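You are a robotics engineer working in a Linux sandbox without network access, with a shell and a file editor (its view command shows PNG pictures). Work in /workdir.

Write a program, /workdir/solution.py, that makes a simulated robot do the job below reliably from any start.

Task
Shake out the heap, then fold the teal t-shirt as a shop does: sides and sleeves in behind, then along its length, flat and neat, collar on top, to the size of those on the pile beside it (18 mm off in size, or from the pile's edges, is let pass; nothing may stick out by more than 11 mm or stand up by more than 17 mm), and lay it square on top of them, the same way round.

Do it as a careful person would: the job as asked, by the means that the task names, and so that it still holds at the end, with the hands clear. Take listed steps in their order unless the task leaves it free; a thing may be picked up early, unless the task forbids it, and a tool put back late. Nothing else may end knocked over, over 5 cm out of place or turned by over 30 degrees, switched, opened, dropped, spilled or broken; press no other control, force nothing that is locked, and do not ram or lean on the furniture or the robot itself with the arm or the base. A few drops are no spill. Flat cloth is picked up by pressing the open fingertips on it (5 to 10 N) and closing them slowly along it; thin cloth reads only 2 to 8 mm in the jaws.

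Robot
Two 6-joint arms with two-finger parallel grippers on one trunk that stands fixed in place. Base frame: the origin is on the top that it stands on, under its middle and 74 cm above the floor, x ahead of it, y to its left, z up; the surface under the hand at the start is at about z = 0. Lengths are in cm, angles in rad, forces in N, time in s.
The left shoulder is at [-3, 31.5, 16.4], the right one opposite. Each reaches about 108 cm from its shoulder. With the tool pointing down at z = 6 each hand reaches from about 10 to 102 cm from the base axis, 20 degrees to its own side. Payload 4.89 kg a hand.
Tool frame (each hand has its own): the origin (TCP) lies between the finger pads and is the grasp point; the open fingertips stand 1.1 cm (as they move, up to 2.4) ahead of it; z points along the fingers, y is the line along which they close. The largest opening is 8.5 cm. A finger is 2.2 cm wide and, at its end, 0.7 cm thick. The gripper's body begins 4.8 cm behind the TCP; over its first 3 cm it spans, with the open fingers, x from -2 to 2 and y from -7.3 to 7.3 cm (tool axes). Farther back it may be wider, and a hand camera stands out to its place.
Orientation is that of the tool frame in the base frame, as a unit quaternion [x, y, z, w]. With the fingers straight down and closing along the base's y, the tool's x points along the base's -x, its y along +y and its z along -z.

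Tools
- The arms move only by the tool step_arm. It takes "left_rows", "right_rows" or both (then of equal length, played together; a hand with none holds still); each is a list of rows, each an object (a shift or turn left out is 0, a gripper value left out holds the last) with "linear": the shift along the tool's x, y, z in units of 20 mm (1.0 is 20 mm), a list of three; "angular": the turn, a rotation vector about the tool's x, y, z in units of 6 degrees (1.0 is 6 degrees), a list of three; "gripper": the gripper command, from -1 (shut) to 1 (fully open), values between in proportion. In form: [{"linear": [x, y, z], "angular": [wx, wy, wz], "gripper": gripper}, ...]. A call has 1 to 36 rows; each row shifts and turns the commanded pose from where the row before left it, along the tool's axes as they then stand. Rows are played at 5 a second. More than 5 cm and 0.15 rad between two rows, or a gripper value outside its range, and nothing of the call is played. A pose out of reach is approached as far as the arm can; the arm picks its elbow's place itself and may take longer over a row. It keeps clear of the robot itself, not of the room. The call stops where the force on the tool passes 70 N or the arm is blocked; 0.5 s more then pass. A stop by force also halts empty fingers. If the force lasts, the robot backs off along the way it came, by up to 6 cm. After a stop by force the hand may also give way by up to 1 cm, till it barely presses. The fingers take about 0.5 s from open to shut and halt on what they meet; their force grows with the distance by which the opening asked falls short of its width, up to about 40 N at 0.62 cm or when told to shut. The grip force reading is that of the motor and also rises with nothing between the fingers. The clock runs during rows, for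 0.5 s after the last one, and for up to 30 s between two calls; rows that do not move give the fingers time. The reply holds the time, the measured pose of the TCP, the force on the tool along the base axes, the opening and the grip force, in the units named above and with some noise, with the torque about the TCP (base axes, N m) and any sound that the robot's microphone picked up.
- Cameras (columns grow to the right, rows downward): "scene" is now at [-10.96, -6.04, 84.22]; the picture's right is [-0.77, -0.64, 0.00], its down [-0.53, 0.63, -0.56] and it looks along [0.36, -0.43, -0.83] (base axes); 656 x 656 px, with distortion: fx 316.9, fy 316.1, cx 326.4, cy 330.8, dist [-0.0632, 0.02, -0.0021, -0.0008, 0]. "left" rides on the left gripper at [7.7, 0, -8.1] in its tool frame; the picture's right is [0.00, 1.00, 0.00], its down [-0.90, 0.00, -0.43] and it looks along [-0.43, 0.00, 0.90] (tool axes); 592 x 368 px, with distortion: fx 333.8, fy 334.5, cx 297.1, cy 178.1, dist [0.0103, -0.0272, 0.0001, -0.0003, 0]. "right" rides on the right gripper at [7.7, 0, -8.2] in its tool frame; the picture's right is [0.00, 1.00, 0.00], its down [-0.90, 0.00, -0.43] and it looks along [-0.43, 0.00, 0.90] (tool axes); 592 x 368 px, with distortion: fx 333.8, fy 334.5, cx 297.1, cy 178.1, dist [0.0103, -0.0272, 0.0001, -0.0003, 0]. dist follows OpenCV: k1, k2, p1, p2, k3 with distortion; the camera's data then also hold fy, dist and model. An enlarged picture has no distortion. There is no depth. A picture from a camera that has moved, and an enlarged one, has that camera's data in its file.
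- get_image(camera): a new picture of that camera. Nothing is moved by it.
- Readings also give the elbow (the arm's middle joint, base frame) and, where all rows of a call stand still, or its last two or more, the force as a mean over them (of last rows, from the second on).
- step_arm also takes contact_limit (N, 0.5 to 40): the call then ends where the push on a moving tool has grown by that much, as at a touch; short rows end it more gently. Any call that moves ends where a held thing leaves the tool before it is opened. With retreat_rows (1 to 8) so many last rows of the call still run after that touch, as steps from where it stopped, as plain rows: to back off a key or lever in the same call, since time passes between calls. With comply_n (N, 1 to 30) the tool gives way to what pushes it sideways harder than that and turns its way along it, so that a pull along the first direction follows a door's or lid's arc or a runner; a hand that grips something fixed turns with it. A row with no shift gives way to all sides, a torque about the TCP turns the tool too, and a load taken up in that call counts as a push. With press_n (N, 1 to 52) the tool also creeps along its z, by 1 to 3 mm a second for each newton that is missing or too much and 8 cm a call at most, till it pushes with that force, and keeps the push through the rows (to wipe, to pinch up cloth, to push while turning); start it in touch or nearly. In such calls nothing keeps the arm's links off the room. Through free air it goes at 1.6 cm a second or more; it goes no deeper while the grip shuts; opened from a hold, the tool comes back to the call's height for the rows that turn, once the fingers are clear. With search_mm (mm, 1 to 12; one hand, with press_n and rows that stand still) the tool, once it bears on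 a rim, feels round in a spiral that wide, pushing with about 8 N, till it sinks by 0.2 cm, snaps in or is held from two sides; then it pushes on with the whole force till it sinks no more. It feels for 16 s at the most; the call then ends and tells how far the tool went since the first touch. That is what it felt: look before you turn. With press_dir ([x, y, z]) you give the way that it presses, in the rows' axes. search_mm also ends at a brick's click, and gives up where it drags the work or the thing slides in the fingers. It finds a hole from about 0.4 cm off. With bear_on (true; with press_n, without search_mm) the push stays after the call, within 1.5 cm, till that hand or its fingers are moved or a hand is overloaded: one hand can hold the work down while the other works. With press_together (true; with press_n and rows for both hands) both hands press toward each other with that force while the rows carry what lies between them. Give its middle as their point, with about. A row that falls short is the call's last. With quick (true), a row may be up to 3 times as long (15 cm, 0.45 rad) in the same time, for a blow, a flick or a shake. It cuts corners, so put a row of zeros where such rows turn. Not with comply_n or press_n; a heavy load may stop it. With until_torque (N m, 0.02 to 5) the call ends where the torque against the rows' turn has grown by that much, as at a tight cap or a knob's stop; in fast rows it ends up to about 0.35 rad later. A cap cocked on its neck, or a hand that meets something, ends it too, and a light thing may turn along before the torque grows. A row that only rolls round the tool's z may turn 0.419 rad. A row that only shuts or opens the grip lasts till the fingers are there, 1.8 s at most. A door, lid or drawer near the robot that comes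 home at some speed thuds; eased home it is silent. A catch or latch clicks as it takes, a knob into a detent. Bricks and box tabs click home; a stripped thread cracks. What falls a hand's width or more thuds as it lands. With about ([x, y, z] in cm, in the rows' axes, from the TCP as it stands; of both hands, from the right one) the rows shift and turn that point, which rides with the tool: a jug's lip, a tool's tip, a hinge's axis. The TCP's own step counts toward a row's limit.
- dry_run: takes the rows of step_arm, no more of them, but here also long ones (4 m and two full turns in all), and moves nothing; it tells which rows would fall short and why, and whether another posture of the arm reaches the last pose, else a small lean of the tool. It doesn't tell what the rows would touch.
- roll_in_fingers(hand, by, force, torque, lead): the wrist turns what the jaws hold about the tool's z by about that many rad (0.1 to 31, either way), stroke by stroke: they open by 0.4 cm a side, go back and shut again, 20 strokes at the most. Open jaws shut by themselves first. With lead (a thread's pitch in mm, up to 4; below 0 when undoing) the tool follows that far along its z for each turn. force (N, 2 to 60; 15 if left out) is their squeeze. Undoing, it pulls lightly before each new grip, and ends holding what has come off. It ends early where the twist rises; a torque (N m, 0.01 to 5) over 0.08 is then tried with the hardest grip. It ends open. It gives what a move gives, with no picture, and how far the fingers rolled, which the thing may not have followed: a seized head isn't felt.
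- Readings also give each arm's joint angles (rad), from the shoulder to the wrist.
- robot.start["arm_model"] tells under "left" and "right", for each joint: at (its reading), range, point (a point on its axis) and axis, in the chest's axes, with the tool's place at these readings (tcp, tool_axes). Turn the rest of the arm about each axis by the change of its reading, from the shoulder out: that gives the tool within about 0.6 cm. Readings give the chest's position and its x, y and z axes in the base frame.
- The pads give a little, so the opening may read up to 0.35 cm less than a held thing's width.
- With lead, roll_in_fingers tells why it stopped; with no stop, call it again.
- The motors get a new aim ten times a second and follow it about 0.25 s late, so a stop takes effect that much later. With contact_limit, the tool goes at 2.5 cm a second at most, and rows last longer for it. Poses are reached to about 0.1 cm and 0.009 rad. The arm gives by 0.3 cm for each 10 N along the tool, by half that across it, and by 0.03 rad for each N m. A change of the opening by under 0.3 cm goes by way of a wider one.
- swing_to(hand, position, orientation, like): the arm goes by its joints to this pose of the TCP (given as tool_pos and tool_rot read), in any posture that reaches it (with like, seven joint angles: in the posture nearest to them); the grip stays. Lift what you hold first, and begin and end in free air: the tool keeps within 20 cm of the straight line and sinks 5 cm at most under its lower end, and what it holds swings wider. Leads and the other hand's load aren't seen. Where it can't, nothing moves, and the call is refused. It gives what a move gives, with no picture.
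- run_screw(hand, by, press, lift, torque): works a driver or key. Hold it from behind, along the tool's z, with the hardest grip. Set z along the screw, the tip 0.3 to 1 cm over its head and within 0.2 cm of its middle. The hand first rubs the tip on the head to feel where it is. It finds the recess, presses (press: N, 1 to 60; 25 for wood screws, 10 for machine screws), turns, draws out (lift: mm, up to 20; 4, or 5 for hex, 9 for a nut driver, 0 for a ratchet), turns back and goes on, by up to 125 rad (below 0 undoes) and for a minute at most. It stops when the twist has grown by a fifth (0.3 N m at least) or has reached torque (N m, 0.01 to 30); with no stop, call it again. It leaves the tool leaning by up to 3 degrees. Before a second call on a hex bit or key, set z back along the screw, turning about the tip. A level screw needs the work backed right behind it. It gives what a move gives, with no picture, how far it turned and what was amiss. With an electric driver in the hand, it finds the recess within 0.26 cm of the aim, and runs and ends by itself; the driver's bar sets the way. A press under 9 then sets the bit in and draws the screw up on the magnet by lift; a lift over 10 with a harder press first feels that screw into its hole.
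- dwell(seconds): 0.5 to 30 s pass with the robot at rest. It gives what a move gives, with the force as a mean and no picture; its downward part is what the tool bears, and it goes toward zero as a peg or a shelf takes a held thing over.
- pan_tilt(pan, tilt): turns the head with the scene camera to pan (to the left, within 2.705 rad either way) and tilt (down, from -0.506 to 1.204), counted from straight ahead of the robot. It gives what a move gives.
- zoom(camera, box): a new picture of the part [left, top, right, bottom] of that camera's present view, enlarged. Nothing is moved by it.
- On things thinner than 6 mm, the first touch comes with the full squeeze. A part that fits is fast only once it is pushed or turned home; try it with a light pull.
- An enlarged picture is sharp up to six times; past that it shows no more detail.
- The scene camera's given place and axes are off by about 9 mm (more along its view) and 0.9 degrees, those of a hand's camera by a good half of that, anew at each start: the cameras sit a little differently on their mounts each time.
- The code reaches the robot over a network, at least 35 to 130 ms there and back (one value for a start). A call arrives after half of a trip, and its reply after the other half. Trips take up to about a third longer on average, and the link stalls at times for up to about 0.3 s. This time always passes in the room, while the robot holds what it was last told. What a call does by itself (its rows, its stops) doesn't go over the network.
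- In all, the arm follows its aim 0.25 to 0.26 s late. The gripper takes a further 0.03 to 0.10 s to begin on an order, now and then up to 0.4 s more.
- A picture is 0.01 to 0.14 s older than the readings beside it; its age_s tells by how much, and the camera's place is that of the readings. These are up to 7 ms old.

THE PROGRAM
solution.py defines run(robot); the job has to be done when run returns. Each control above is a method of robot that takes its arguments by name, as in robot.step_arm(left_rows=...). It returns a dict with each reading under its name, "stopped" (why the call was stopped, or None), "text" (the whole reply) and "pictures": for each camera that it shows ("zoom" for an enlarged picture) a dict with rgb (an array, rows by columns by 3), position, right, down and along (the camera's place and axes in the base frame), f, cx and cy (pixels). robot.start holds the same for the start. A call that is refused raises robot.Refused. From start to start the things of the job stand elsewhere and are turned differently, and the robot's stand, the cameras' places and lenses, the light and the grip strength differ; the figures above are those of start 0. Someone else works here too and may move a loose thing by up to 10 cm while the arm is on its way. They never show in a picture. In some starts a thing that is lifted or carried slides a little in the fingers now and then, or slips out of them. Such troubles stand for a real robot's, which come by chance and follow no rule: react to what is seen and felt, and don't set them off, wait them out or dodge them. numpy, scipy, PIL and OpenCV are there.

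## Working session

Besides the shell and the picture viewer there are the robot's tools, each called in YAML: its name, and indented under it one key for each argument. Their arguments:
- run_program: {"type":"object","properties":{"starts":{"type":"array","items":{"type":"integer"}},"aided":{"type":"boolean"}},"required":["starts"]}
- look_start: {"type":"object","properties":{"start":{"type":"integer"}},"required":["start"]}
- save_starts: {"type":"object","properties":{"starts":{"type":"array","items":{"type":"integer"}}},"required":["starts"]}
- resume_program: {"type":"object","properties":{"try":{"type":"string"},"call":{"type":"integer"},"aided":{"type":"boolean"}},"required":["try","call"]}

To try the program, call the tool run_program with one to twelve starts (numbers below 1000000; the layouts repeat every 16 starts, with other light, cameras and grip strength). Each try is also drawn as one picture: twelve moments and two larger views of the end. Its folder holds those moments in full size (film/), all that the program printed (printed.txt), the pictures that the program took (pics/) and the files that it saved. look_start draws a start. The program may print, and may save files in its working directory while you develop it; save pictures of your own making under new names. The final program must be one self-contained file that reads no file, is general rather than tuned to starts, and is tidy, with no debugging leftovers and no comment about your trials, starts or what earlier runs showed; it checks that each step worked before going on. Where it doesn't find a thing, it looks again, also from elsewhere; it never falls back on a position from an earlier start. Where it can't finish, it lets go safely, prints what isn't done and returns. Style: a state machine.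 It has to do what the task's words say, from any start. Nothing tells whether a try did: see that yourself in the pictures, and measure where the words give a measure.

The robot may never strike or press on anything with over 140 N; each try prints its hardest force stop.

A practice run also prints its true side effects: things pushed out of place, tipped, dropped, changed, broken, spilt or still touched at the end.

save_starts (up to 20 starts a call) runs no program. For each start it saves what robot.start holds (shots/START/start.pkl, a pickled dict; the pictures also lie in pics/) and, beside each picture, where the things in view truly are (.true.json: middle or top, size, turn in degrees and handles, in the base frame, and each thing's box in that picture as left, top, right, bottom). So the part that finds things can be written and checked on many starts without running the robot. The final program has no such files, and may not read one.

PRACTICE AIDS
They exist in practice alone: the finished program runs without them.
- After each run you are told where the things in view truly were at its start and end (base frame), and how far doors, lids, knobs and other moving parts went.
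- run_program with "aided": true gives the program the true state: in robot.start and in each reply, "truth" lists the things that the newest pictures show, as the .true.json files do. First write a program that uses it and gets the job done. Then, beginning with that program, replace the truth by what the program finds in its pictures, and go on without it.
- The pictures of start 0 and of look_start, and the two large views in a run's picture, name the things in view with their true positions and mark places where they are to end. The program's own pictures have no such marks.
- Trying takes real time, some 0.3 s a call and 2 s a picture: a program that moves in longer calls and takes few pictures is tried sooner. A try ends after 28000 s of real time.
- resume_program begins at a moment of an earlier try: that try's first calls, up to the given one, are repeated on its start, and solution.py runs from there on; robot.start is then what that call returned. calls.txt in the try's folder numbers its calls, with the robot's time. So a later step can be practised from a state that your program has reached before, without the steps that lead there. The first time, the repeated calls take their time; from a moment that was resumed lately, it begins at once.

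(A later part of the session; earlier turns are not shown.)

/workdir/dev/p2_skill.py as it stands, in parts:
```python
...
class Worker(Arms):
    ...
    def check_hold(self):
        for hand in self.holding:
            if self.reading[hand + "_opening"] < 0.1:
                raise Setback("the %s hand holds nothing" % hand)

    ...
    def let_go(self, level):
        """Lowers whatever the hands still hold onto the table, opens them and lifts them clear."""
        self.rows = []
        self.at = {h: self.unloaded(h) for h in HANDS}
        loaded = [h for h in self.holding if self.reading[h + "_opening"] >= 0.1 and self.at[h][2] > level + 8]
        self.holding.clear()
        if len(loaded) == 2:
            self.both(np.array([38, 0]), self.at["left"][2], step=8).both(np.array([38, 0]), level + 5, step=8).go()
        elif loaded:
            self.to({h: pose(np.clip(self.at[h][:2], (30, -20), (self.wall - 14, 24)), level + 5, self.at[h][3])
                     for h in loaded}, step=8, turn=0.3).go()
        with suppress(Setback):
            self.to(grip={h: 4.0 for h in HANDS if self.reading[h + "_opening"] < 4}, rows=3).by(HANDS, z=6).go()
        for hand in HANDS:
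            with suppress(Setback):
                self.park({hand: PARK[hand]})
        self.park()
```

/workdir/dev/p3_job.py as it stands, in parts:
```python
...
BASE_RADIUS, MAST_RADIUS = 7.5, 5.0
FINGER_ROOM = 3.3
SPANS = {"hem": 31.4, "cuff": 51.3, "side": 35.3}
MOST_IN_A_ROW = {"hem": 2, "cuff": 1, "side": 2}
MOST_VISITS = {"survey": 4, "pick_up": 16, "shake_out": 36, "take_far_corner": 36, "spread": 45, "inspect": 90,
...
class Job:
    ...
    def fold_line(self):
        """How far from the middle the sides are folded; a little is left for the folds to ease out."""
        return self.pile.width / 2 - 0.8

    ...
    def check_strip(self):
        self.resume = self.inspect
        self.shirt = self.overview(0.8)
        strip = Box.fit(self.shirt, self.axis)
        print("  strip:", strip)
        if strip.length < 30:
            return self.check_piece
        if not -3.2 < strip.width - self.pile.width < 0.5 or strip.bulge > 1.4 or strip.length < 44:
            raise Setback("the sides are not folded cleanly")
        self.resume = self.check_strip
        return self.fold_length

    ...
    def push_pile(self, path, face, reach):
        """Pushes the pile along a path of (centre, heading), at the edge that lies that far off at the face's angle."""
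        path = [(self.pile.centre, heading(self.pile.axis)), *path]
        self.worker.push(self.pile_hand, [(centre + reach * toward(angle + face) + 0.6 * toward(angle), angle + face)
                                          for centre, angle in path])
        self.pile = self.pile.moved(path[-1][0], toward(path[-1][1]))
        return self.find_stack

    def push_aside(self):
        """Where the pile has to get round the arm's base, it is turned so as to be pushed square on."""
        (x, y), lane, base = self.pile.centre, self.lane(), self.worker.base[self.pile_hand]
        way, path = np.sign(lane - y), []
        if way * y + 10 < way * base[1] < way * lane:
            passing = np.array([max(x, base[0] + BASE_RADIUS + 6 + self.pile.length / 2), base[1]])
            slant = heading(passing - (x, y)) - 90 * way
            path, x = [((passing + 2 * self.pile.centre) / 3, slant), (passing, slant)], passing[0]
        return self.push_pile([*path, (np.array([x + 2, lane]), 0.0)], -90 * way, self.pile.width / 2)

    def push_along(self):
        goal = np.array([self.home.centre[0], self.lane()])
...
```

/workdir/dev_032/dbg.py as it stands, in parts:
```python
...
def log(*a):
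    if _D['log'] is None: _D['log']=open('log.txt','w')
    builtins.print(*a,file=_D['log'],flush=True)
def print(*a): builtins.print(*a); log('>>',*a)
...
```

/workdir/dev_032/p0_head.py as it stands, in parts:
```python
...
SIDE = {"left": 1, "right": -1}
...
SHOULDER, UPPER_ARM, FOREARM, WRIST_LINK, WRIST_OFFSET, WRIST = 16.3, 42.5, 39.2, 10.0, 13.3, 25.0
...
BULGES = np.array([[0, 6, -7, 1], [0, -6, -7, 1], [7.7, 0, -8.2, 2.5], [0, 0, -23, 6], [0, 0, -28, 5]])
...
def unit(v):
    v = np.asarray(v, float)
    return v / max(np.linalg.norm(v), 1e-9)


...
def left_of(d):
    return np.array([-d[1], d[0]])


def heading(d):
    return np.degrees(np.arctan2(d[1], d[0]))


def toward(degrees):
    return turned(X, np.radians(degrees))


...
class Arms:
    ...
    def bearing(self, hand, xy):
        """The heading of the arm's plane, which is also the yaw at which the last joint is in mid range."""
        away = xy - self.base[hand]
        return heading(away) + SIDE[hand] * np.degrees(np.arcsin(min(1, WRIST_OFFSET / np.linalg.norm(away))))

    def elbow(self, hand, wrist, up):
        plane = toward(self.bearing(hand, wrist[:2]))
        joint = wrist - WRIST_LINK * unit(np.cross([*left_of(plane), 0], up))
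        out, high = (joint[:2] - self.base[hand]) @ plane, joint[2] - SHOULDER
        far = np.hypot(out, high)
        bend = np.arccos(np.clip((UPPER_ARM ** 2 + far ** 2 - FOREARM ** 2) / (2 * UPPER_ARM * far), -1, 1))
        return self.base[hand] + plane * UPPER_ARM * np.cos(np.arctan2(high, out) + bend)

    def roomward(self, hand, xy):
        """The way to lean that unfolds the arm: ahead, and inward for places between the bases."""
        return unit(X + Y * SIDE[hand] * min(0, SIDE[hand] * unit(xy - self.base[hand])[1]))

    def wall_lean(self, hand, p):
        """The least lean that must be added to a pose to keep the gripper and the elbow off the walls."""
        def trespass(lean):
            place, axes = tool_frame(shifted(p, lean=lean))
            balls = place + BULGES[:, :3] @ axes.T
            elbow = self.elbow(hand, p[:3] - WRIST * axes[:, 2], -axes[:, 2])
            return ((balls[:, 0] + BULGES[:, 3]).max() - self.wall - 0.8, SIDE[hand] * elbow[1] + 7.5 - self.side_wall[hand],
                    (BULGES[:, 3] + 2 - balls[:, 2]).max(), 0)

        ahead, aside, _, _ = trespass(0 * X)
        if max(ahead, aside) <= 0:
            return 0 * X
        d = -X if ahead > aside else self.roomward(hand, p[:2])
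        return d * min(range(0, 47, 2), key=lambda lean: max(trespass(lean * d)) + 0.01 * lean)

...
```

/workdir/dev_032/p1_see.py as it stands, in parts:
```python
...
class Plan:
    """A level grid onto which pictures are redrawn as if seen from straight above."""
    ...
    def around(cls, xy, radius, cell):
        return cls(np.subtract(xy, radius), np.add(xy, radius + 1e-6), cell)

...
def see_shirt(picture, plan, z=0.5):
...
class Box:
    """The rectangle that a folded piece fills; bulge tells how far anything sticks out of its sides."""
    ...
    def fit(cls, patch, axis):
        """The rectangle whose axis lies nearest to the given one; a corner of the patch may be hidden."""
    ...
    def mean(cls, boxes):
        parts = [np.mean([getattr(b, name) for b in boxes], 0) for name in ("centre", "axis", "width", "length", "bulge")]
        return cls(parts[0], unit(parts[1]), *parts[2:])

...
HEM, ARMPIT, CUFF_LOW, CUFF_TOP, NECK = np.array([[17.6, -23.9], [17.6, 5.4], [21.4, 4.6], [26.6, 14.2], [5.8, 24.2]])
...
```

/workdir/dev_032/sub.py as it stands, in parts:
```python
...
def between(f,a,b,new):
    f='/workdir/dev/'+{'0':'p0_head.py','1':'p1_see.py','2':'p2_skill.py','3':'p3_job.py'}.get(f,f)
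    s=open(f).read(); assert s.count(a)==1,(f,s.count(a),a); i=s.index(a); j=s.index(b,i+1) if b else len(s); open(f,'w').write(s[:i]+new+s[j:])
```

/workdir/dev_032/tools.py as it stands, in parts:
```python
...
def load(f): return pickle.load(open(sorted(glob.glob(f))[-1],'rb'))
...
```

View /workdir/pics/m.png

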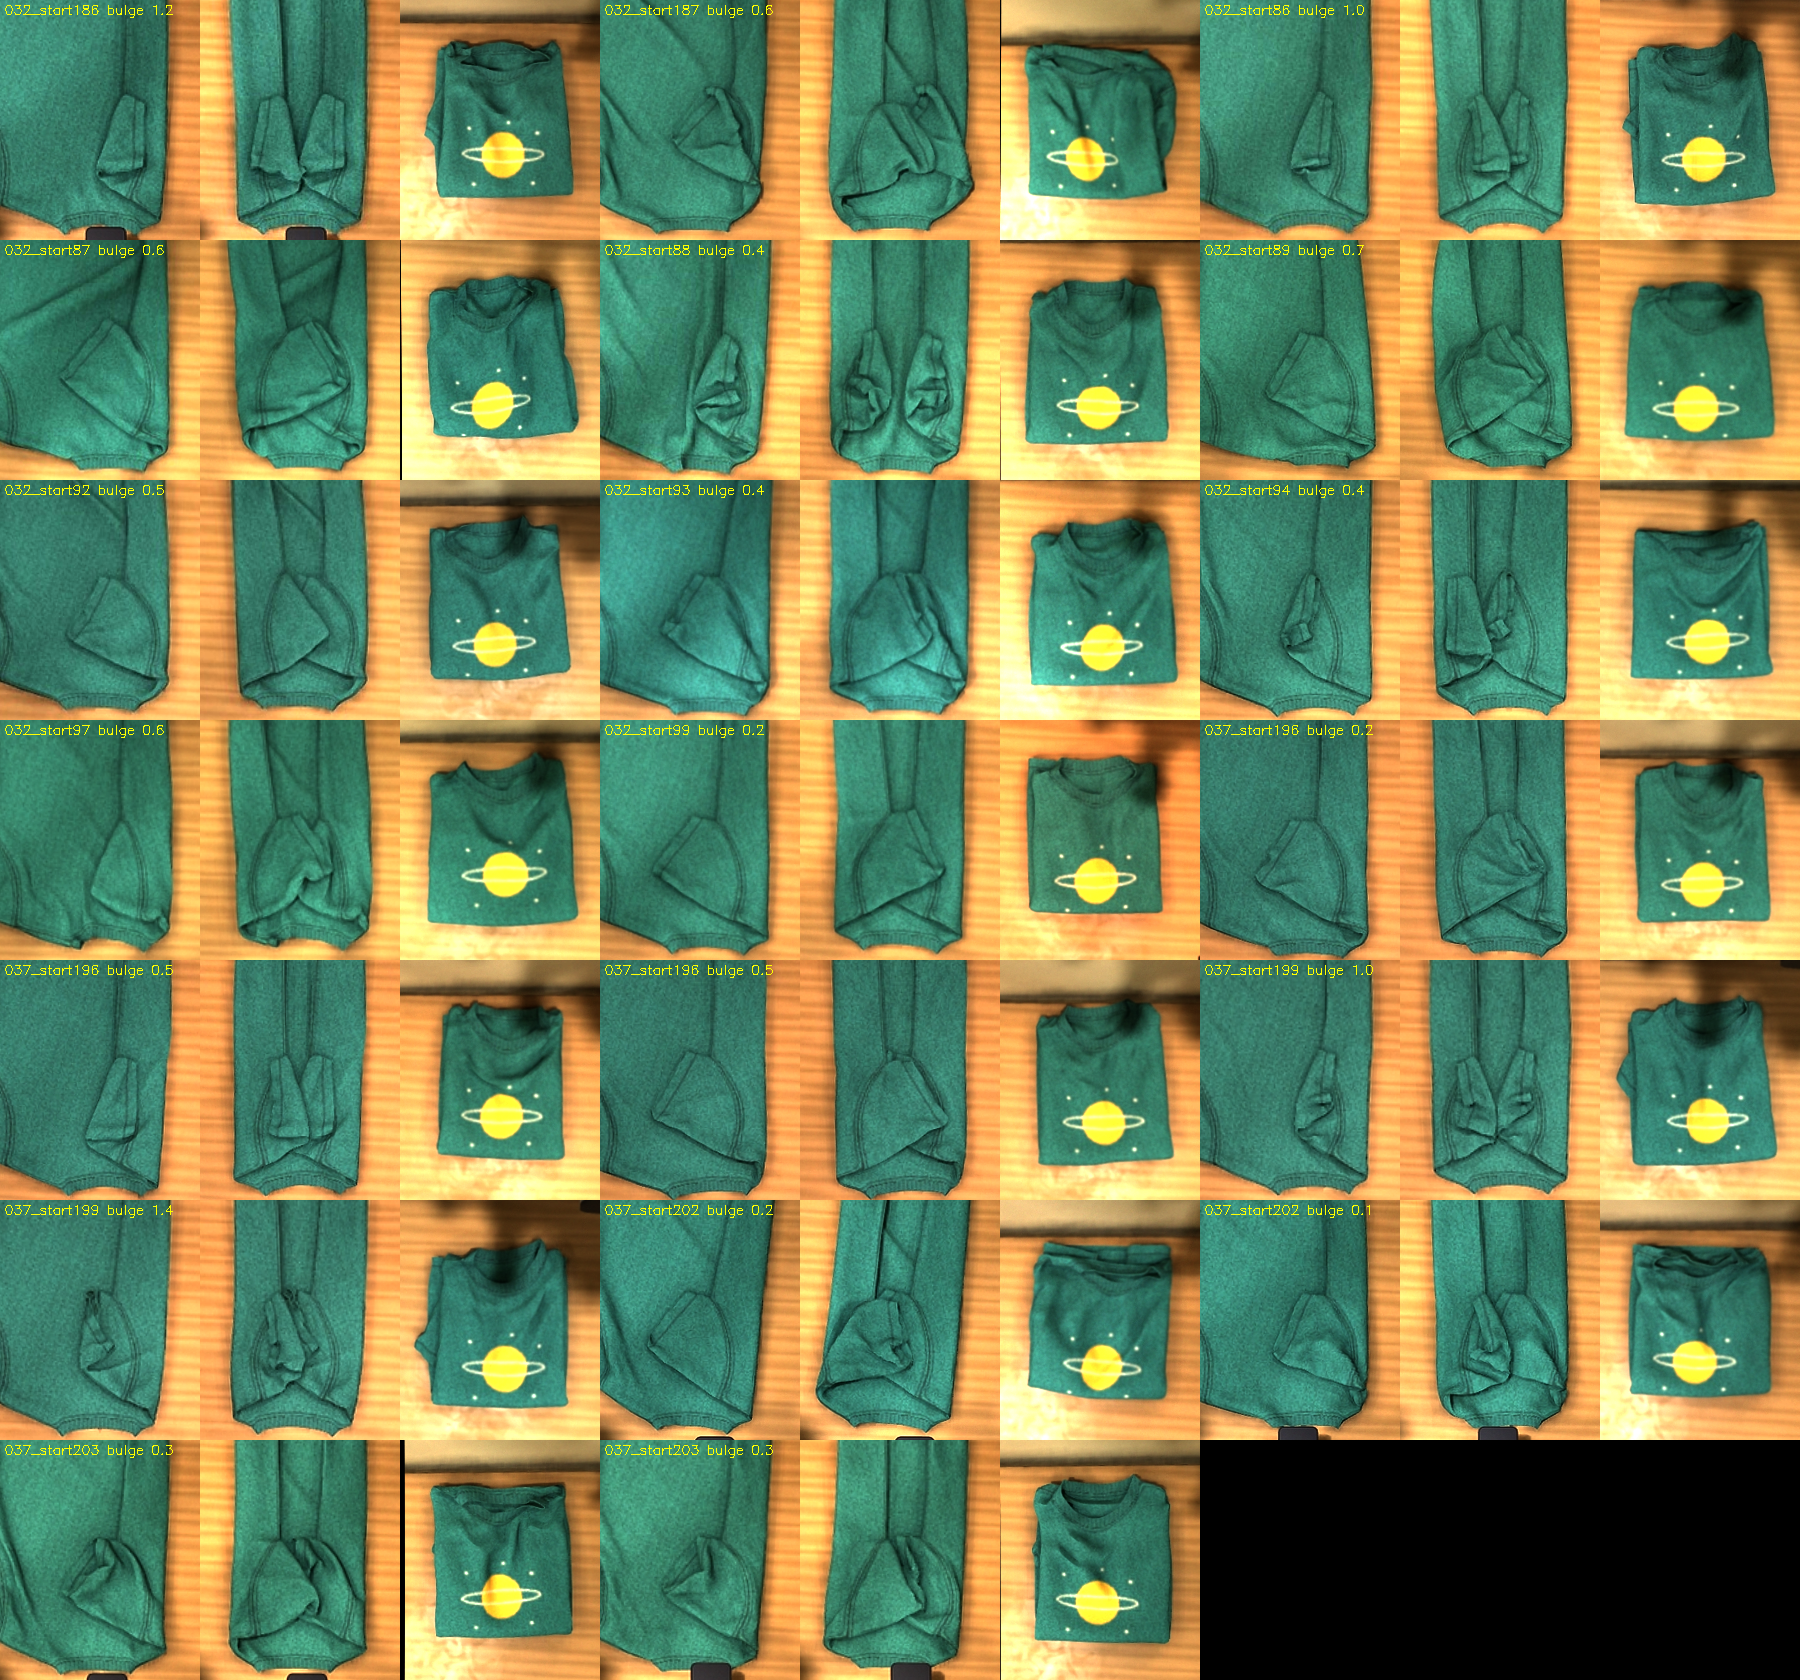

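```bash
cd /workdir && cp -r dev dev_037 && python3 - <<'E'
import sys; sys.path.insert(0,'dev'); from sub import *
# A
sub('3','''        way, path = np.sign(lane - y), []
        if way * y + 10 < way * base[1] < way * lane:
            passing = np.array([max(x, base[0] + BASE_RADIUS + 6 + self.pile.length / 2), base[1]])
            slant = heading(passing - (x, y)) - 90 * way
            path, x = [((passing + 2 * self.pile.centre) / 3, slant), (passing, slant)], passing[0]
        return self.push_pile([*path, (np.array([x + 2, lane]), 0.0)], -90 * way, self.pile.width / 2)''',
'''        way, path = np.sign(lane - y), []
        if way * y - self.pile.width < way * base[1] < way * lane:
            passing = np.array([max(x, base[0] + PASSING), base[1]])
            if way * y + 10 < way * base[1]:
                slant = heading(passing - (x, y)) - 90 * way
                path = [((passing + 2 * self.pile.centre) / 3, slant), (passing, slant)]
            x = passing[0] - 1
        return self.push_pile([*path, (np.array([x + 2, lane]), 0.0)], -90 * way, self.pile.width / 2)''')
sub('3','FINGER_ROOM = 3.3\n','FINGER_ROOM = 3.3\nPASSING = 28.2\n')
# B
sub('2','''if self.reading[hand + "_opening"] < 0.1:''','''if self.reading[hand + "_opening"] < 0.06:''')
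sub('2','''        loaded = [h for h in self.holding if self.reading[h + "_opening"] >= 0.1 and self.at[h][2] > level + 8]''',
'''        loaded = [h for h in self.holding if self.at[h][2] > level + 8]''')
E
grep -n 'push_aside' -A14 runs/037_start196/log.txt | cut -c1-230 | head -70; sed -n 74,92p runs/037_start199/log.txt | cut -c1-220
```

```text
848:>> 868 s: push_aside
849-#558 push<push_pile t 869.9 r8535 | 27.1 13.0 0.7 F -0.6 -0.6 0.2 o8.05 g0
850-#559 push<push_pile t 872.0 r8537 | 27.1 13.1 -0.8 F -0.2 -0.2 0.6 o8.05 g0
851-    ! stopped in row 7 (right hand): the force on the tool changed by as much as was asked; the commanded pose now lies on the row's line, as far along as the tool got
852-#560 follow<push t 877.7 r8637 | 31.8 -41.6 -0.8 F 0.3 2.4 3.2 o8.05 g1
853-    ! right hand out of reach, approached as far as the arm can: row 25 (row 25: the arm would meet the robot's body; short by 2.6 cm and 0.0 rad)
854-#561 push<push_pile t 879.4 r8644 | 31.7 -39.6 13.1 F 0.6 0.9 1.1 o8.52 g0
855->> 879 s: find_stack
856-#562 picture_from_above<close_look t 881.5 r8646 | 35.3 -75.7 30.2 F 0.1 -0.5 -0.2 o8.52 g0
857-   pic 168_above_r #563
858-#564 picture_from_above<close_look t 882.7 r8648 | 32.7 -54.1 30.0 F 0.1 -0.3 0.1 o8.52 g0
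859-   pic 169_above_r #565
860->>   pile: 19.2 x 23.7 at (31.0, -52.7) heading 3, bulge 0.3
861->> 883 s: return_pile
862:>> 883 s: push_aside
863-#566 push<push_pile t 885.6 r8651 | 31.0 -38.2 0.5 F -1.1 0.4 1.2 o8.02 g0
864-#567 push<push_pile t 887.6 r8653 | 31.0 -38.3 -0.8 F -0.3 1.0 -0.1 o8.02 g0
865-    ! stopped in row 7 (right hand): the force on the tool changed by as much as was asked; the commanded pose now lies on the row's line, as far along as the tool got
866-#568 follow<push t 889.0 r8654 | 30.9 -39.9 -0.8 F -0.2 2.6 4.1 o8.09 g1
867-    ! right hand out of reach, approached as far as the arm can: row 4 (row 4: the arm would meet the robot's body; short by 1.0 cm and 0.0 rad)
868-#569 push<push_pile t 890.7 r8656 | 30.7 -37.9 13.1 F 0.2 -0.1 -0.9 o8.53 g0
869->> 891 s: find_stack
870-#570 picture_from_above<close_look t 893.3 r8658 | 35.0 -75.6 30.1 F -0.2 0.4 0.1 o8.53 g0
871-   pic 170_above_r #571
872-#572 picture_from_above<close_look t 895.2 r8661 | 32.7 -54.5 29.9 F 0.3 0.5 0.5 o8.53 g0
873-   pic 171_above_r #573
874->>   pile: 19.2 x 23.7 at (31.0, -52.7) heading 3, bulge 0.3
875->> 895 s: return_pile
876:>> 895 s: push_aside
877-#574 push<push_pile t 898.8 r8665 | 31.0 -38.3 0.7 F -0.3 -0.2 -0.1 o8.04 g0
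878-#575 push<push_pile t 900.9 r8667 | 31.0 -38.3 -0.8 F -0.4 0.6 0.1 o8.04 g0
879-    ! stopped in row 7 (right hand): the force on the tool changed by as much as was asked; the commanded pose now lies on the row's line, as far along as the tool got
880-#576 follow<push t 902.4 r8669 | 30.9 -39.9 -0.8 F 0.5 1.5 3.7 o8.04 g1
881-    ! right hand out of reach, approached as far as the arm can: row 4 (row 4: the arm would meet the robot's body; short by 1.0 cm and 0.0 rad)
882-#577 push<push_pile t 904.0 r8670 | 30.9 -37.8 13.1 F 0.2 0.0 -0.5 o8.54 g0
883->> 904 s: find_stack
884-#578 picture_from_above<close_look t 906.6 r8673 | 35.2 -75.7 30.0 F -1.1 0.0 -0.3 o8.54 g0
885-   pic 172_above_r #579
886-#580 picture_from_above<close_look t 908.6 r8675 | 32.7 -54.5 30.1 F 0.6 -0.3 0.2 o8.54 g0
887-   pic 173_above_r #581
888->>   pile: 19.2 x 23.7 at (31.0, -52.7) heading 3, bulge 0.4
889->> 909 s: return_pile
890->> 909 s: give_up
  - aim right [ 0.2 -3. ] 0.05
#53 pinch<take_pair t 64.4 r510 | 53.6 28.5 0.3 F 0.0 -0.1 3.9 o3.7 g0 | 35.6 17.2 0.2 F 0.4 0.9 0.8 o3.66 g0
#54 pinch<take_pair t 66.2 r526 | 54.0 27.1 0.4 F 0.2 2.9 8.4 o0.15 g39 | 36.1 15.8 0.2 F 0.3 3.3 8.7 o0.2 g39
>> 66 s: spread
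#55 spread<run t 68.9 r552 | 35.9 11.5 56.9 F 0.1 1.6 -0.8 o0.1 g39 | 35.8 -8.7 56.7 F -0.2 -0.1 -0.3 o0.2 g38
#56 spread<run t 72.7 r577 | 35.9 18.3 56.9 F 0.1 -3.2 0.0 o0.12 g38 | 36.0 -15.3 57.0 F 0.0 2.7 -0.6 o0.2 g38
    ! stopped in row 16 (right hand): the force on the tool changed by as much as was asked; the commanded pose now lies on the row's line, as far along as the tool got
#57 shake<spread t 75.5 r596 | 36.1 18.0 57.2 F 1.0 -1.4 0.1 o0.09 g39 | 36.1 -14.7 56.8 F 0.1 1.9 -0.5 o0.2 g38
>>   setback: the left hand holds nothing
>> 76 s: recover
#58 let_go<recover t 77.4 r622 | 36.5 -13.7 18.5 F -0.6 0.6 -0.7 o0.2 g39
    ! stops so far: 1, the hardest at 70 N
    ! stopped in row 7 (left hand): the force on the tool passed its limit at 70 N (the readings are from after the stop); the commanded pose is now the measured one
>>   setback: stopped in row 7 (left hand): the force on the tool passed its limit at 70 N (the readings are from after the stop); the commanded pose is now the measured one
>> 77 s: recover
#59 let_go<recover t 79.2 r638 | 36.1 17.1 61.9 F -0.6 0.9 -0.1 o4.0 g0 | 36.4 -13.7 24.6 F 0.1 0.5 0.0 o4.03 g0
    ! stops so far: 1, the hardest at 70 N
#60 park<let_go t 80.8 r641 | 46.1 20.0 42.0 F 0.5 1.1 -0.8 o8.48 g0
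    ! stops so far: 1, the hardest at 70 N
```

```bash
cd /workdir && cat dev/m9.py; cat dev/e13.py; sed -n 1,14p runs/037_start199/log.txt | grep '>>'; grep '>>   pile' runs/037_start199/log.txt | head -3; grep -n 'zoom' runs/037_start199/calls.txt | sed -n 14,22p | cut -c1-150; sed -n 320,392p runs/037_start199/log.txt | cut -c1-170
```

```text
import os,sys; os.makedirs('/tmp/mk'+sys.argv[1],exist_ok=True); os.chdir('/tmp/mk'+sys.argv[1]); os.system('rm -f *.jpg *.pkl')
exec(open('/workdir/dev/mock.py').read()); exec(open('/workdir/solution.py').read())
exec(open('/workdir/dev/arm.py').read(),G:={})
CASES={'a':dict(heap=(37,-28),pile=(17.6,-60.3,8),wall=72,side=-80),'b':dict(heap=(26,0),pile=(-1.7,-21.5,5),wall=62,side=-51.3),'c':dict(heap=(27,-42),pile=(11,-76,-17),wall=66,side=-95),'d':dict(heap=(29,-26),pile=(23,-64,-6),wall=66,side=-83)}
W=dict(CASES[sys.argv[1]]); W['pile']=np.array(W['pile'],float); W.update(z=2,planet=None,front=[True,False],hang=False)
t=np.linspace(0,2*np.pi,30,endpoint=False); blob=np.c_[10*np.cos(t),10*np.sin(t)]; blob[22]*=1.4; W['shirt']=[blob+W['heap']]
def rect(c,a,w,l): return np.array([c+turned(np.array([i*l/2,j*w/2]),np.radians(a)) for i,j in((1,1),(1,-1),(-1,-1),(-1,1))])
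def lie(q):
    P=np.vstack([np.linspace(a,b,20,endpoint=False) for a,b in zip(PATTERN,np.roll(PATTERN,-1,0))]); w,d=laid(np.array(q,float),P); n=turned(X,q[3])
    raw=turned(P,q[2])+q[:2]; return [raw-np.minimum(d,0)[:,None]*n, w-np.maximum(d,0)[:,None]*n]
ref=pickle.load(open('/workdir/runs/017_start13/001_flat_s.pkl','rb')); st=dict(pickle.load(open('/workdir/shots/0/start.pkl','rb')),text='',stopped=None)
full=pickle.load(open('/workdir/runs/007_start13/01_start.pkl','rb'))
def pics(cam,box):
    if cam=='scene': p={k:v for k,v in (ref if box else full).items() if k not in('truth','read')}; p['dist']=None; H,Wd=p['rgb'].shape[:2]
    else:
        x,R=M.P[cam]; p=dict(position=x+R@[7.7,0,-8.15],right=R@[0,1,0],down=R@[-.903,0,-.43],along=R@[-.43,0,.903],f=334.,cx=297.,cy=178.); H,Wd=368,592
    u,v=np.meshgrid(np.arange(Wd),np.arange(H)); d=((u-p['cx'])/p['f'])[...,None]*p['right']+((v-p['cy'])/p.get('fy',p['f']))[...,None]*p['down']+p['along']
    P=p['position']+d*(-p['position'][2]/np.minimum(d[...,2],-1e-3))[...,None]
    im=np.empty((H,Wd,3),np.uint8); im[:]=(170,150,116); im[(P[...,0]<W['wall'])&(P[...,1]>W['side'])&(P[...,1]<75)]=(190,150,98)
    def fill(poly,z,c):
        if len(poly)<9: poly=np.vstack([np.linspace(a,b,20,endpoint=False) for a,b in zip(poly,np.roll(poly,-1,0))])
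        Q=np.c_[poly,np.full(len(poly),z)]-p['position']; zz=np.maximum(Q@p['along'],2)
        uv=np.c_[p['f']*(Q@p['right'])/zz+p['cx'],p.get('fy',p['f'])*(Q@p['down'])/zz+p['cy']]
        uv=uv[Q@p['along']>2]
        if len(uv)>2: cv2.fillPoly(im,[np.round(uv*16).astype(np.int32)],c,shift=4)
    c,a=W['pile'][:2],W['pile'][2]; fill(rect(c,a,21,23.7),3.1,(185,108,50)); fill(rect(c+7*toward(a),a,8,0.6),4.1,(150,88,40))
    for poly in W['shirt']: fill(poly,W['z'],(66,110,98))
    if W['planet'] is not None and not(box and box[1]==20): fill(blob*.25+W['planet'],W['z'],(200,165,60))
    if box and box[1]==20 and W['hang']: fill(blob*.25+W['shirt'][0].mean(0),W['z'],(200,165,60))
    return dict(p,rgb=im)
M=Mock(st,pics); _out=M.out; Q={'left':G['L'].at.copy(),'right':G['Rr'].at.copy()}; done=[0]
def out():
    worst={}
    for T in M.trace[done[0]:]:
        pts={}
        for A in(G['L'],G['Rr']):
            x,R=T[A.h]; q,e=A.ik(x,R,Q[A.h],25); Q[A.h]=q; _,_,P,Ax=A.fk(q); g=3.9+3.4*M.o[A.h+'_opening']/8.5 if 0 else 6.4+.9*M.o[A.h+'_opening']/8.5
            n=Ax[1]*np.sign(Ax[1]@(P[5]-P[0])); hv=lambda p:p-n*(n@(p-P[0]))
            balls=[(hv(P[2])+13.8*n,6.5),(hv(P[2]),7),(hv(P[3]),5),(P[5],5),(x-18*R[:,2],4.5),(x+R@[7.7,0,-8.2],2),(x+R@[0,g-1,-7],1),(x+R@[0,1-g,-7],1)]
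            bad={'ik':0.3-e,'wall':min(W['wall']+2-b[0]-r for b,r in balls)-.5,'side':min(b[1]-r-W['side']+2 for b,r in balls)-1.5,'q6':(3.0-abs(q[5]))*57,'cam':x[2]+(R@[7.7,0,-8.2])[2]-6.5,'rad':np.linalg.norm(P[5][:2]-P[0][:2])-22.5}
            for k,v in bad.items():
                if v<0 and v<worst.get((A.h,k),(0,))[0]: worst[A.h,k]=(round(v,1),x.round(0))
            seg=lambda a,b,r,nm:[(a+(b-a)*t,r,nm) for t in np.linspace(0,1,7)]
            sh=np.r_[P[0][:2],16.3]; pts[A.h]=seg(sh,sh+14*n,6.3,'hous')+seg(sh+13.8*n,hv(P[2])+13.8*n,5.5,'upper')+seg(hv(P[2]),hv(P[3]),4.5,'fore')+seg(P[5],x-9*R[:,2],4.3,'wrist')+seg(x-9*R[:,2],x,2,'fing')+[(balls[5][0],2.3,'cam'),(*balls[6],'kn'),(*balls[7],'kn')]
            mast=seg(np.array([-1,0,0.]),np.array([-6,0,60.]),4,'mast')+seg(np.array([-1,0,12.]),np.array([4,0,12.]),3,'plate')
            v=min((np.linalg.norm(a-b)-r-s_-.5,m,k) for a,r,m in pts[A.h][21:] for b,s_,k in mast+pts[A.h][:14])
            if v[0]<0 and v[0]<worst.get((A.h,'self'),(0,))[0]: worst[A.h,'self']=(round(v[0],1),v[1:],x.round(0))
        Lp,Rp=(np.array([np.r_[a,r] for a,r,_ in pts[h]]) for h in HANDS); D=np.linalg.norm(Lp[:,None,:3]-Rp[:,:3],axis=-1)-Lp[:,3:]-Rp[:,3]-1; i,j=np.unravel_index(D.argmin(),D.shape)
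        if D.min()<worst.get(('both','gap'),(0,))[0]: worst['both','gap']=(round(D.min(),1),pts['left'][i][2],pts['right'][j][2],T['left'][0].round(0),T['right'][0].round(0))
    for k,v in worst.items(): log('XX',_D.get('state'),*k,*v)
    done[0]=len(M.trace)
    for h in Q: M.o[h+'_joint angles']=list(np.insert(Q[h],2,0))
    return _out()
M.out=out; _step=M.step_arm
def step(contact_limit=None,**k):
    if contact_limit:
        n=len(k.get('left_rows') or k['right_rows']); keep=3 if 'left_rows' not in k else int(n*.55)
        k={a:v[:keep] for a,v in k.items()}
    return _step(**k)
M.step_arm=step
def after(cls,name,f):
    g=getattr(cls,name)
    def h(s,*a,**k):
        _D['state']=name; r=g(s,*a,**k); f(s,*a); return r
    h.__name__=name; setattr(cls,name,h)
def line(s):
    sd=SIDE[s.holder]; y=s.worker.at[s.holder][1]; W.update(z=.5,shirt=[np.array([[36,y],[44,y-sd*28],[37,y-sd*44],[28,y-sd*30]])])
after(Job,'shake_out',line)
def ahead(s,y,w,drop,hem):
    far=s.worker.wall
    if hem: W.update(planet=None,shirt=lie([min(60,far-8)+3.7-23.9,0,np.pi/2,0,-200]))
    elif s.hangs[-1]=='corners': dx=min(53,far-11)-53; W['shirt']=lie([49.1+dx,y,.95,-3.12,-53.24-dx])
    else: dx=min(53,far-11)-54; W['shirt']=lie([41.9+dx,y,4.66,3.08,-54.27-dx]); W['hang']=True
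after(Job,'lay_ahead',ahead)
def across(s,drop): x=min(36,s.worker.wall-26.5); W.update(shirt=lie([x,6.5,0,0,-200]),planet=np.array([x,13.5]),hang=False)
after(Job,'lay_across',across)
after(Job,'slide_pile',lambda s,g,a=X:W.update(pile=np.array([*g,heading(a)])))
_rel=Worker.release
def rel(s,*a):
    _rel(s,*a); J=_D['job']; nm=[f for f in(sys._getframe(1).f_code.co_name,)][0]
    if nm=='fold_side':
        P=np.vstack([np.linspace(a,b,20,endpoint=False) for a,b in zip(PATTERN,np.roll(PATTERN,-1,0))]); W.setdefault('c',J.centre.copy()); P=turned(P,np.pi/2)+W['c']
        P[:,1]=np.maximum(P[:,1],-11)
        if W.get('one'): P[:,1]=np.minimum(P[:,1],10.6)
        W.update(shirt=[P],one=True,z=.8)
    if nm=='fold_length': P=W['shirt'][0].copy(); e=P[:,0].max()+1.4; W.update(shirt=[rect(np.array([e-12.2,W['c'][1]]),0,21,24.4)],z=1.0,planet=np.array([e-17,W['c'][1]]))
    if nm.startswith('stack'): W.update(shirt=[rect(W['pile'][:2],0,21.2,24.3)],z=5.3,planet=W['pile'][:2]-[5,0])
Worker.release=rel
def pushed(s,hand,path):
    log('XX push',[(p[0].round(1).tolist(),round(float(p[1]))) for p in path]); W['pile'][:2]+=path[-1][0]-path[0][0]; W.update(shirt=[rect(W['pile'][:2],0,21.2,24.3)],planet=W['pile'][:2]-[5,0])
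after(Worker,'push',pushed)
after(Worker,'drag',lambda s,h,p,path,d:log('XX drag',[(*q[0].round(1).tolist(),round(float(q[1]))) for q in path]))
for n in('survey','pick_up','take_far_corner','spread','inspect','fold_first_side','fold_second_side','fold_length','check_piece','fetch_pile','stack','check_stack','clear_table','change_hands'): after(Job,n,lambda *a:0)
builtins.print,_p=(lambda *a,**k:_p(*a,**k) if k else None),builtins.print
_hh=highest_hump; HH=[1.5,.5]
def highest_hump(p,b,z): _hh(p,b,z); return b.centre+(-9,-7.5),HH.pop(0)
MOST_VISITS.update(recover=1,spread=5)
try: run(M)
finally: _p(''.join(l for l in open('log.txt') if l.startswith(('>>','XX','  - flat','  - spread'))))

# ---- experiment aids
_D['cap']=380
def profile(j,xy,z,name):
    w=j.worker; h='left'; yaw=35; d=toward(yaw)
    w.fast({h:pose(np.array(xy)+17*d,z+16,yaw,45*d)},{h:OPEN}).go(); snap(w,name,h); w.park()
_rp=Job.return_pile
def return_pile(s):
    if s.visits['return_pile']==1: w=s.worker; w.park(); profile(s,s.pile.centre,4,'profile')
    return _rp(s)
Job.return_pile=return_pile
_fin=Job.finish
def finish(s):
    snap(s.worker,'end',s.pile_hand); tlog('end'); return _fin(s)
Job.finish=finish
>> 0 s: survey
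>>   table ends at x 71.9 and y -90.0
>>   pile: 21.5 x 24.0 at (14.8, -69.2) heading 17, bulge 0.4
>>   pile: 21.5 x 24.0 at (14.8, -69.2) heading 17, bulge 0.4
>>   pile: 21.5 x 24.0 at (14.8, -69.1) heading 17, bulge 0.6
>>   pile: 21.1 x 24.1 at (43.4, -48.8) heading -2, bulge 0.4
133:133 187.2 s zoom
143:143 201.1 s zoom
147:147 211.2 s zoom
157:157 224.8 s zoom
161:161 233.8 s zoom
168:168 243.0 s zoom
172:172 248.8 s zoom
179:179 257.9 s zoom
183:183 263.7 s zoom
    ! stops so far: 1, the hardest at 70 N
#166 pinch<fold_side t 240.3 r1917 | 25.5 -19.5 0.4 F -0.1 -2.0 8.3 o0.32 g39 | 58.8 -14.9 0.2 F 0.2 -2.8 9.6 o0.21 g39
    ! stops so far: 1, the hardest at 70 N
#167 fold_side<fold_first_side t 242.9 r1946 | 25.0 -3.0 1.2 F 0.4 -0.4 0.1 o0.32 g39 | 58.1 -5.8 1.2 F -0.4 0.2 0.3 o0.21 g39
    ! stops so far: 1, the hardest at 70 N
   pic 048_overview_s #168
  - excess -0.36 43
#169 release<fold_side t 243.8 r1956 | 25.0 -3.0 1.2 F 0.0 0.8 0.3 o0.32 g39
    ! stops so far: 1, the hardest at 70 N
#170 release<fold_side t 246.2 r1977 | 24.9 2.0 9.2 F 0.4 0.0 0.0 o2.99 g0 | 57.8 -0.8 9.2 F -0.3 -0.5 -0.8 o3.0 g0
    ! stops so far: 1, the hardest at 70 N
#171 park<fold_side t 248.8 r1980 | 46.5 19.8 41.9 F 0.1 -0.7 -0.2 o8.52 g0 | 45.7 -20.0 41.8 F 0.2 1.1 -1.1 o8.52 g0
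    ! stops so far: 1, the hardest at 70 N
>> 249 s: check_first_side
   pic 049_overview_s #172
>>   first fold 0.2 from its line, slope -0.046, bulge 0.4
>> 249 s: fold_second_side
#173 locate<pinch t 251.7 r1983 | 57.9 19.3 13.8 F -0.3 0.1 0.0 o8.52 g0 | 23.3 22.6 13.9 F 0.1 -0.3 0.2 o8.52 g0
    ! stops so far: 1, the hardest at 70 N
   pic 050_aim_l #174
  - aim left [ 0.4 -2.6] 0.09
   pic 051_aim_r #175
  - aim right [ 1.4 -2. ] 0.07
#176 pinch<fold_side t 253.4 r1990 | 58.3 16.0 0.3 F 0.7 -0.6 0.7 o3.58 g0 | 24.7 19.7 0.5 F 0.6 -0.2 1.1 o3.51 g0
    ! stops so far: 1, the hardest at 70 N
#177 pinch<fold_side t 255.2 r2009 | 58.3 14.5 0.2 F 0.2 0.5 8.4 o0.26 g39 | 24.7 18.2 0.4 F -0.8 1.5 9.3 o0.15 g39
    ! stops so far: 1, the hardest at 70 N
#178 fold_side<fold_second_side t 257.8 r2035 | 58.1 4.4 1.2 F 0.1 0.4 0.0 o0.26 g39 | 24.2 2.0 2.0 F 0.2 0.6 -0.1 o0.15 g39
    ! stops so far: 1, the hardest at 70 N
   pic 052_overview_s #179
  - excess 0.63 42
#180 release<fold_side t 258.7 r2045 | 24.2 1.3 2.1 F 0.3 -0.2 0.4 o0.15 g39
    ! stops so far: 1, the hardest at 70 N
#181 release<fold_side t 260.9 r2062 | 58.1 -0.5 9.1 F -0.1 -0.8 0.2 o3.0 g0 | 24.2 -3.9 10.0 F -0.7 -0.8 0.1 o2.96 g0
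    ! stops so far: 1, the hardest at 70 N
#182 park<fold_side t 263.6 r2065 | 46.3 20.3 42.1 F -0.7 -0.1 0.1 o8.5 g0 | 45.7 -20.3 42.0 F -0.5 0.9 0.8 o8.54 g0
    ! stops so far: 1, the hardest at 70 N
>> 264 s: check_strip
   pic 053_overview_s #183
>>   strip: 20.3 x 49.2 at (38.4, 2.2) heading -179, bulge 0.3
>> 264 s: fold_length
#184 locate<fold_length t 265.4 r2067 | 62.9 10.6 13.8 F 0.6 -0.2 -1.0 o8.5 g0 | 62.8 -5.2 14.0 F -0.2 0.0 0.2 o8.54 g0
    ! stops so far: 1, the hardest at 70 N
   pic 054_aim_l #185
  - aim left [ 1.  -1.8] 0.18
   pic 055_aim_r #186
  - aim right [ 1.2 -3.2] 0.13
#187 locate<pinch t 268.0 r2070 | 15.3 9.7 13.4 F -0.3 1.3 -0.7 o8.5 g0 | 13.9 -5.8 13.9 F -0.5 -0.1 -0.3 o8.54 g0
    ! stops so far: 1, the hardest at 70 N
   pic 056_aim_l #188
  - aim left [ 1.2 -1.4] 0.10
   pic 057_aim_r #189
  - aim right [ 1.2 -2.6] 0.05
#190 pinch<fold_length t 270.5 r2082 | 18.1 8.6 0.4 F 0.0 -0.8 -0.1 o5.2 g0 | 16.6 -8.3 0.5 F 0.3 0.2 0.2 o5.25 g0
    ! stops so far: 1, the hardest at 70 N
#191 pinch<fold_length t 272.9 r2114 | 20.5 8.6 0.4 F -1.2 -0.6 11.1 o0.37 g39 | 19.2 -8.2 0.4 F 1.7 0.6 14.2 o0.36 g38
    ! stops so far: 1, the hardest at 70 N
#192 release<fold_length t 275.9 r2158 | 60.1 8.9 2.2 F -0.9 -0.7 1.1 o0.37 g38 | 61.3 -8.7 2.0 F -0.9 0.4 1.4 o0.36 g39
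    ! stops so far: 1, the hardest at 70 N
#193 release<fold_length t 278.1 r2191 | 64.8 9.0 10.3 F -0.3 0.4 0.1 o2.96 g0 | 66.1 -8.6 10.0 F -0.8 0.4 -0.5 o2.96 g0
    ! stops so far: 1, the hardest at 70 N
#194 park<fold_length t 280.6 r2198 | 45.8 20.1 41.8 F -0.7 0.0 0.7 o8.48 g0 | 45.9 -19.7 41.8 F 1.4 -0.8 0.3 o8.53 g0
    ! stops so far: 1, the hardest at 70 N
>> 281 s: check_piece
   pic 058_overview_s #195
#196 picture_from_above<measure t 283.7 r2202 | 50.0 29.9 29.9 F -0.1 0.3 -0.4 o8.48 g0 | 52.8 0.4 36.1 F 0.3 -0.5 0.0 o8.53 g0
    ! stops so far: 1, the hardest at 70 N
   pic 059_above_r #197
#198 picture_from_above<measure t 286.4 r2204 | 52.8 4.4 36.1 F 1.3 -0.9 0.7 o8.53 g0
    ! stops so far: 1, the hardest at 70 N
   pic 060_above_r #199
  T measure teal t-shirt [52.6,0.0,1.2] [[63.8,9.6,1.9],[41.7,9.7,1.0],[42.7,-11.3,1.7],[65.1,-9.6,0.4]] 3.4
>>   folded shirt: 21.3 x 24.9 at (53.3, 0.2) heading 6, bulge 1.0
```

```bash
cd /workdir && python3 - <<'E'
import sys; sys.path.insert(0,'dev'); from sub import *
# C
between('0','    def elbow(self','    def roomward','''    def forearm(self, hand, wrist, up):
        """The forearm's two ends in plan: the elbow, and the housing beside the wrist."""
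        plane = toward(self.bearing(hand, wrist[:2]))
        joint = wrist - WRIST_LINK * unit(np.cross([*left_of(plane), 0], up))
        out, high = (joint[:2] - self.base[hand]) @ plane, joint[2] - SHOULDER
        far = np.hypot(out, high)
        bend = np.arccos(np.clip((UPPER_ARM ** 2 + far ** 2 - FOREARM ** 2) / (2 * UPPER_ARM * far), -1, 1))
        return (self.base[hand] + plane * UPPER_ARM * np.cos(np.arctan2(high, out) + bend),
                self.base[hand] + plane * out + 4 * SIDE[hand] * left_of(plane))

''')
sub('0','''            elbow = self.elbow(hand, p[:3] - WRIST * axes[:, 2], -axes[:, 2])
            return ((balls[:, 0] + BULGES[:, 3]).max() - self.wall - 0.8, SIDE[hand] * elbow[1] + 7.5 - self.side_wall[hand],
''','''            elbow, housing = self.forearm(hand, p[:3] - WRIST * axes[:, 2], -axes[:, 2])
            foremost = max(*(balls[:, 0] + BULGES[:, 3]), housing[0] + 5.2)
            return (foremost - self.wall - 0.8, SIDE[hand] * elbow[1] + 7.5 - self.side_wall[hand],
''')
sub('0','to keep the gripper and the elbow off','to keep the gripper and the forearm off')
# D
sub('3','''        """How far from the middle the sides are folded; a little is left for the folds to ease out."""
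        return self.pile.width / 2 - 0.8''','''        """How far from the middle the sides are folded to give the pile's proportions, once the folds have eased out."""
        return (NECK - HEM)[1] / 4 * self.pile.width / self.pile.length - 0.75''')
sub('3','if not -3.2 < strip.width - self.pile.width < 0.5 or','if not -1.6 < strip.width - 2 * self.fold_line() < 2.1 or')
E
grep -n 'elbow(' dev/p*.py
cat > dev/t22.py <<'E'
import re,sys,glob,pickle,os,numpy as np,cv2
exec(open('dev/p0_head.py').read()+open('dev/p1_see.py').read())
np.set_printoptions(precision=1,suppress=True,linewidth=220)
def prof(patch,box,s):
    out=s*left_of(box.axis); st=np.arange(-0.4*box.length,0.4*box.length,0.6)
    o=patch.outline-box.centre; a,c=o@box.axis,o@out
    d=np.array([c[abs(a-v)<0.35].max() for v in st])
    keep=np.ones(len(d),bool)
    for _ in range(4):
        k=np.polyfit(st[keep],d[keep],1); r=d-np.polyval(k,st); keep=r<0.25
    th=d-ndimage.grey_opening(d,17,mode='nearest')
    dd=d-k[0]*st
    return r.max(),(dd-ndimage.grey_opening(dd,17,mode='nearest')).max(),d.max()-np.median(d),st[r.argmax()]
for d in sorted(sum((glob.glob('runs/%s_*'%r) for r in sys.argv[1:]),[])):
    L=open(d+'/log.txt').read().split('\n')
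    for i,l in enumerate(L):
        if 'folded shirt:' in l or 'on the pile:' in l:
            pics=[x.split()[1] for x in L[:i] if x.startswith('   pic')][-2:]
            pc=np.array(list(map(float,re.search(r'at \(([-\d.]+), ([-\d.]+)\)',l).groups())))
            if not all(os.path.exists(d+'/'+n+'.pkl') for n in pics): continue
            R=[];B=[]
            for nm in pics:
                p=pickle.load(open(d+'/'+nm+'.pkl','rb')); patch=see_shirt(p,Plan.around(pc,22,0.12),1.0 if 'folded' in l else 5.1); box=Box.fit(patch,X); B.append(box.bulge)
                R.append([prof(patch,box,s) for s in(1,-1)])
            print(d[5:].ljust(13),l[5:11],'%.1f'%np.mean(B),*np.mean(R,0))
E
python3 dev/t22.py 032 037
```

```text
032_start186  folded 1.2 [ 1.7  1.6  1.5 -1.6] [ 0.1  0.2  0.3 -2.2]
032_start186  on the 1.1 [ 1.8  1.7  1.6 -0.8] [ 0.1  0.2  0.1 -1.7]
032_start187  folded 0.6 [0.4 0.5 0.7 7.6] [1.8 0.6 0.4 4.9]
032_start187  on the 0.8 [ 0.2  0.3  0.3 -9.6] [2.5 1.  0.9 0.6]
032_start86   folded 1.0 [ 1.3  1.3  1.2 -0.4] [0.2 0.4 0.3 0.5]
032_start86   on the 1.0 [1.4 1.4 1.4 0.4] [ 0.1  0.2  0.2 -3.8]
032_start87   folded 0.6 [ 0.4  0.3  0.4 -1.9] [0.4 0.4 0.8 6.2]
032_start87   on the 0.3 [0.1 0.2 0.2 1.5] [ 0.5  0.3  0.3 -1.8]
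032_start88   folded 0.4 [0.3 0.4 0.4 7.9] [0.2 0.2 0.3 1.3]
032_start88   on the 0.2 [0.2 0.3 0.2 1.3] [0.2 0.2 0.1 2.8]
032_start88   on the 0.2 [0.2 0.2 0.2 0.4] [0.2 0.2 0.1 3.1]
032_start89   folded 0.7 [ 0.2  0.2  0.7 -0.1] [0.1 0.2 0.5 0.5]
032_start89   on the 0.2 [0.5 0.3 0.4 1.4] [0.3 0.3 0.3 7.1]
032_start89   on the 0.2 [0.5 0.4 0.4 1. ] [0.1 0.1 0.2 0.7]
032_start92   folded 0.5 [0.1 0.1 0.3 1.8] [ 0.2  0.3  0.5 -0.6]
032_start92   on the 0.3 [0.2 0.2 0.2 0.8] [ 0.3  0.4  0.4 -1. ]
032_start92   on the 0.3 [0.2 0.2 0.2 0.5] [0.3 0.4 0.4 7.7]
032_start92   on the 0.3 [0.2 0.2 0.2 2.9] [ 0.2  0.4  0.4 -1.3]
032_start93   folded 0.4 [0.4 0.7 0.3 9.3] [ 0.2  0.2  0.4 -3.6]
032_start93   on the 0.3 [0.2 0.6 0.1 9.3] [ 0.3  0.3  0.3 -2.4]
032_start93   on the 0.2 [ 0.2  0.5  0.2 -0.6] [ 0.3  0.3  0.3 -1.5]
032_start93   on the 0.2 [0.2 0.4 0.1 0.3] [ 0.2  0.3  0.3 -3. ]
032_start94   folded 0.5 [0.2 0.2 0.3 3.3] [ 0.2  0.3  0.3 -2.4]
032_start94   on the 0.2 [ 0.2  0.3  0.3 -3.6] [ 0.1  0.1  0.1 -2.1]
032_start94   on the 0.2 [ 0.2  0.3  0.3 -3.9] [ 0.1  0.1  0.1 -1.5]
032_start97   folded 0.5 [0.2 0.4 0.4 9.7] [0.3 0.3 0.5 2.8]
032_start97   on the 0.3 [0.4 0.5 0.4 8.4] [0.2 0.1 0.2 2.4]
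032_start97   on the 0.3 [1.  0.9 0.4 8.7] [0.2 0.1 0.2 4.5]
032_start97   on the 0.2 [0.4 0.4 0.3 8.7] [0.2 0.1 0.2 2.4]
032_start99   folded 0.1 [0.1 0.1 0.1 2.3] [0.2 0.4 0.1 9.2]
032_start99   on the 0.1 [ 0.1  0.2  0.1 -1.7] [0.1 0.1 0.1 0.1]
032_start99   on the 0.1 [ 0.1  0.2  0.1 -1.4] [ 0.1  0.1  0.1 -0.8]
037_start196  folded 0.2 [ 0.2  0.2  0.2 -1.5] [0.1 0.2 0.2 1.8]
037_start196  on the 0.4 [0.5 0.5 0.4 0.7] [ 0.1  0.1  0.1 -5.9]
037_start196  folded 0.5 [ 0.2  0.3  0.3 -5. ] [0.2 0.3 0.4 8.8]
037_start196  folded 0.5 [0.1 0.2 0.3 3.8] [ 0.1  0.2  0.4 -2.8]
037_start196  on the 0.2 [ 0.1  0.2  0.1 -3.6] [0.2 0.3 0.2 2.1]
037_start196  on the 0.2 [ 0.1  0.2  0.1 -9.6] [0.2 0.3 0.2 8.4]
037_start199  folded 1.1 [1.9 1.9 1.3 2.1] [0.2 0.3 0.2 9.6]
037_start199  on the 1.0 [1.8 1.7 1.4 2.2] [0.1 0.2 0.2 0.4]
037_start199  folded 1.4 [ 2.1  1.9  1.8 -4. ] [ 0.1  0.1  0.1 -3.4]
037_start199  on the 1.2 [ 2.1  2.   1.6 -2.4] [ 0.1  0.2  0.1 -1.5]
037_start202  folded 0.2 [0.4 0.4 0.3 0.6] [ 0.2  0.3  0.2 -5.1]
037_start202  on the 0.4 [1.4 0.5 0.3 3.7] [0.6 0.6 0.6 6.1]
037_start202  folded 0.1 [0.2 0.2 0.1 0.6] [0.2 0.2 0.1 4.2]
037_start202  on the 0.2 [0.2 0.2 0.2 0.6] [0.2 0.2 0.2 1.2]
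037_start202  on the 0.2 [ 0.2  0.2  0.2 -0.9] [0.3 0.2 0.2 1.8]
037_start203  folded 0.3 [0.3 0.5 0.3 2. ] [0.2 0.2 0.1 2.9]
037_start203  on the 0.4 [0.3 0.4 0.4 0.7] [0.2 0.3 0.4 2.8]
037_start203  folded 0.3 [0.6 0.7 0.4 6. ] [ 0.2  0.2  0.2 -0. ]
037_start203  on the 0.3 [0.4 0.5 0.5 1.2] [0.2 0.2 0.2 0. ]
037_start203  on the 0.3 [0.4 0.4 0.4 1.2] [ 0.2  0.2  0.2 -0.3]
```

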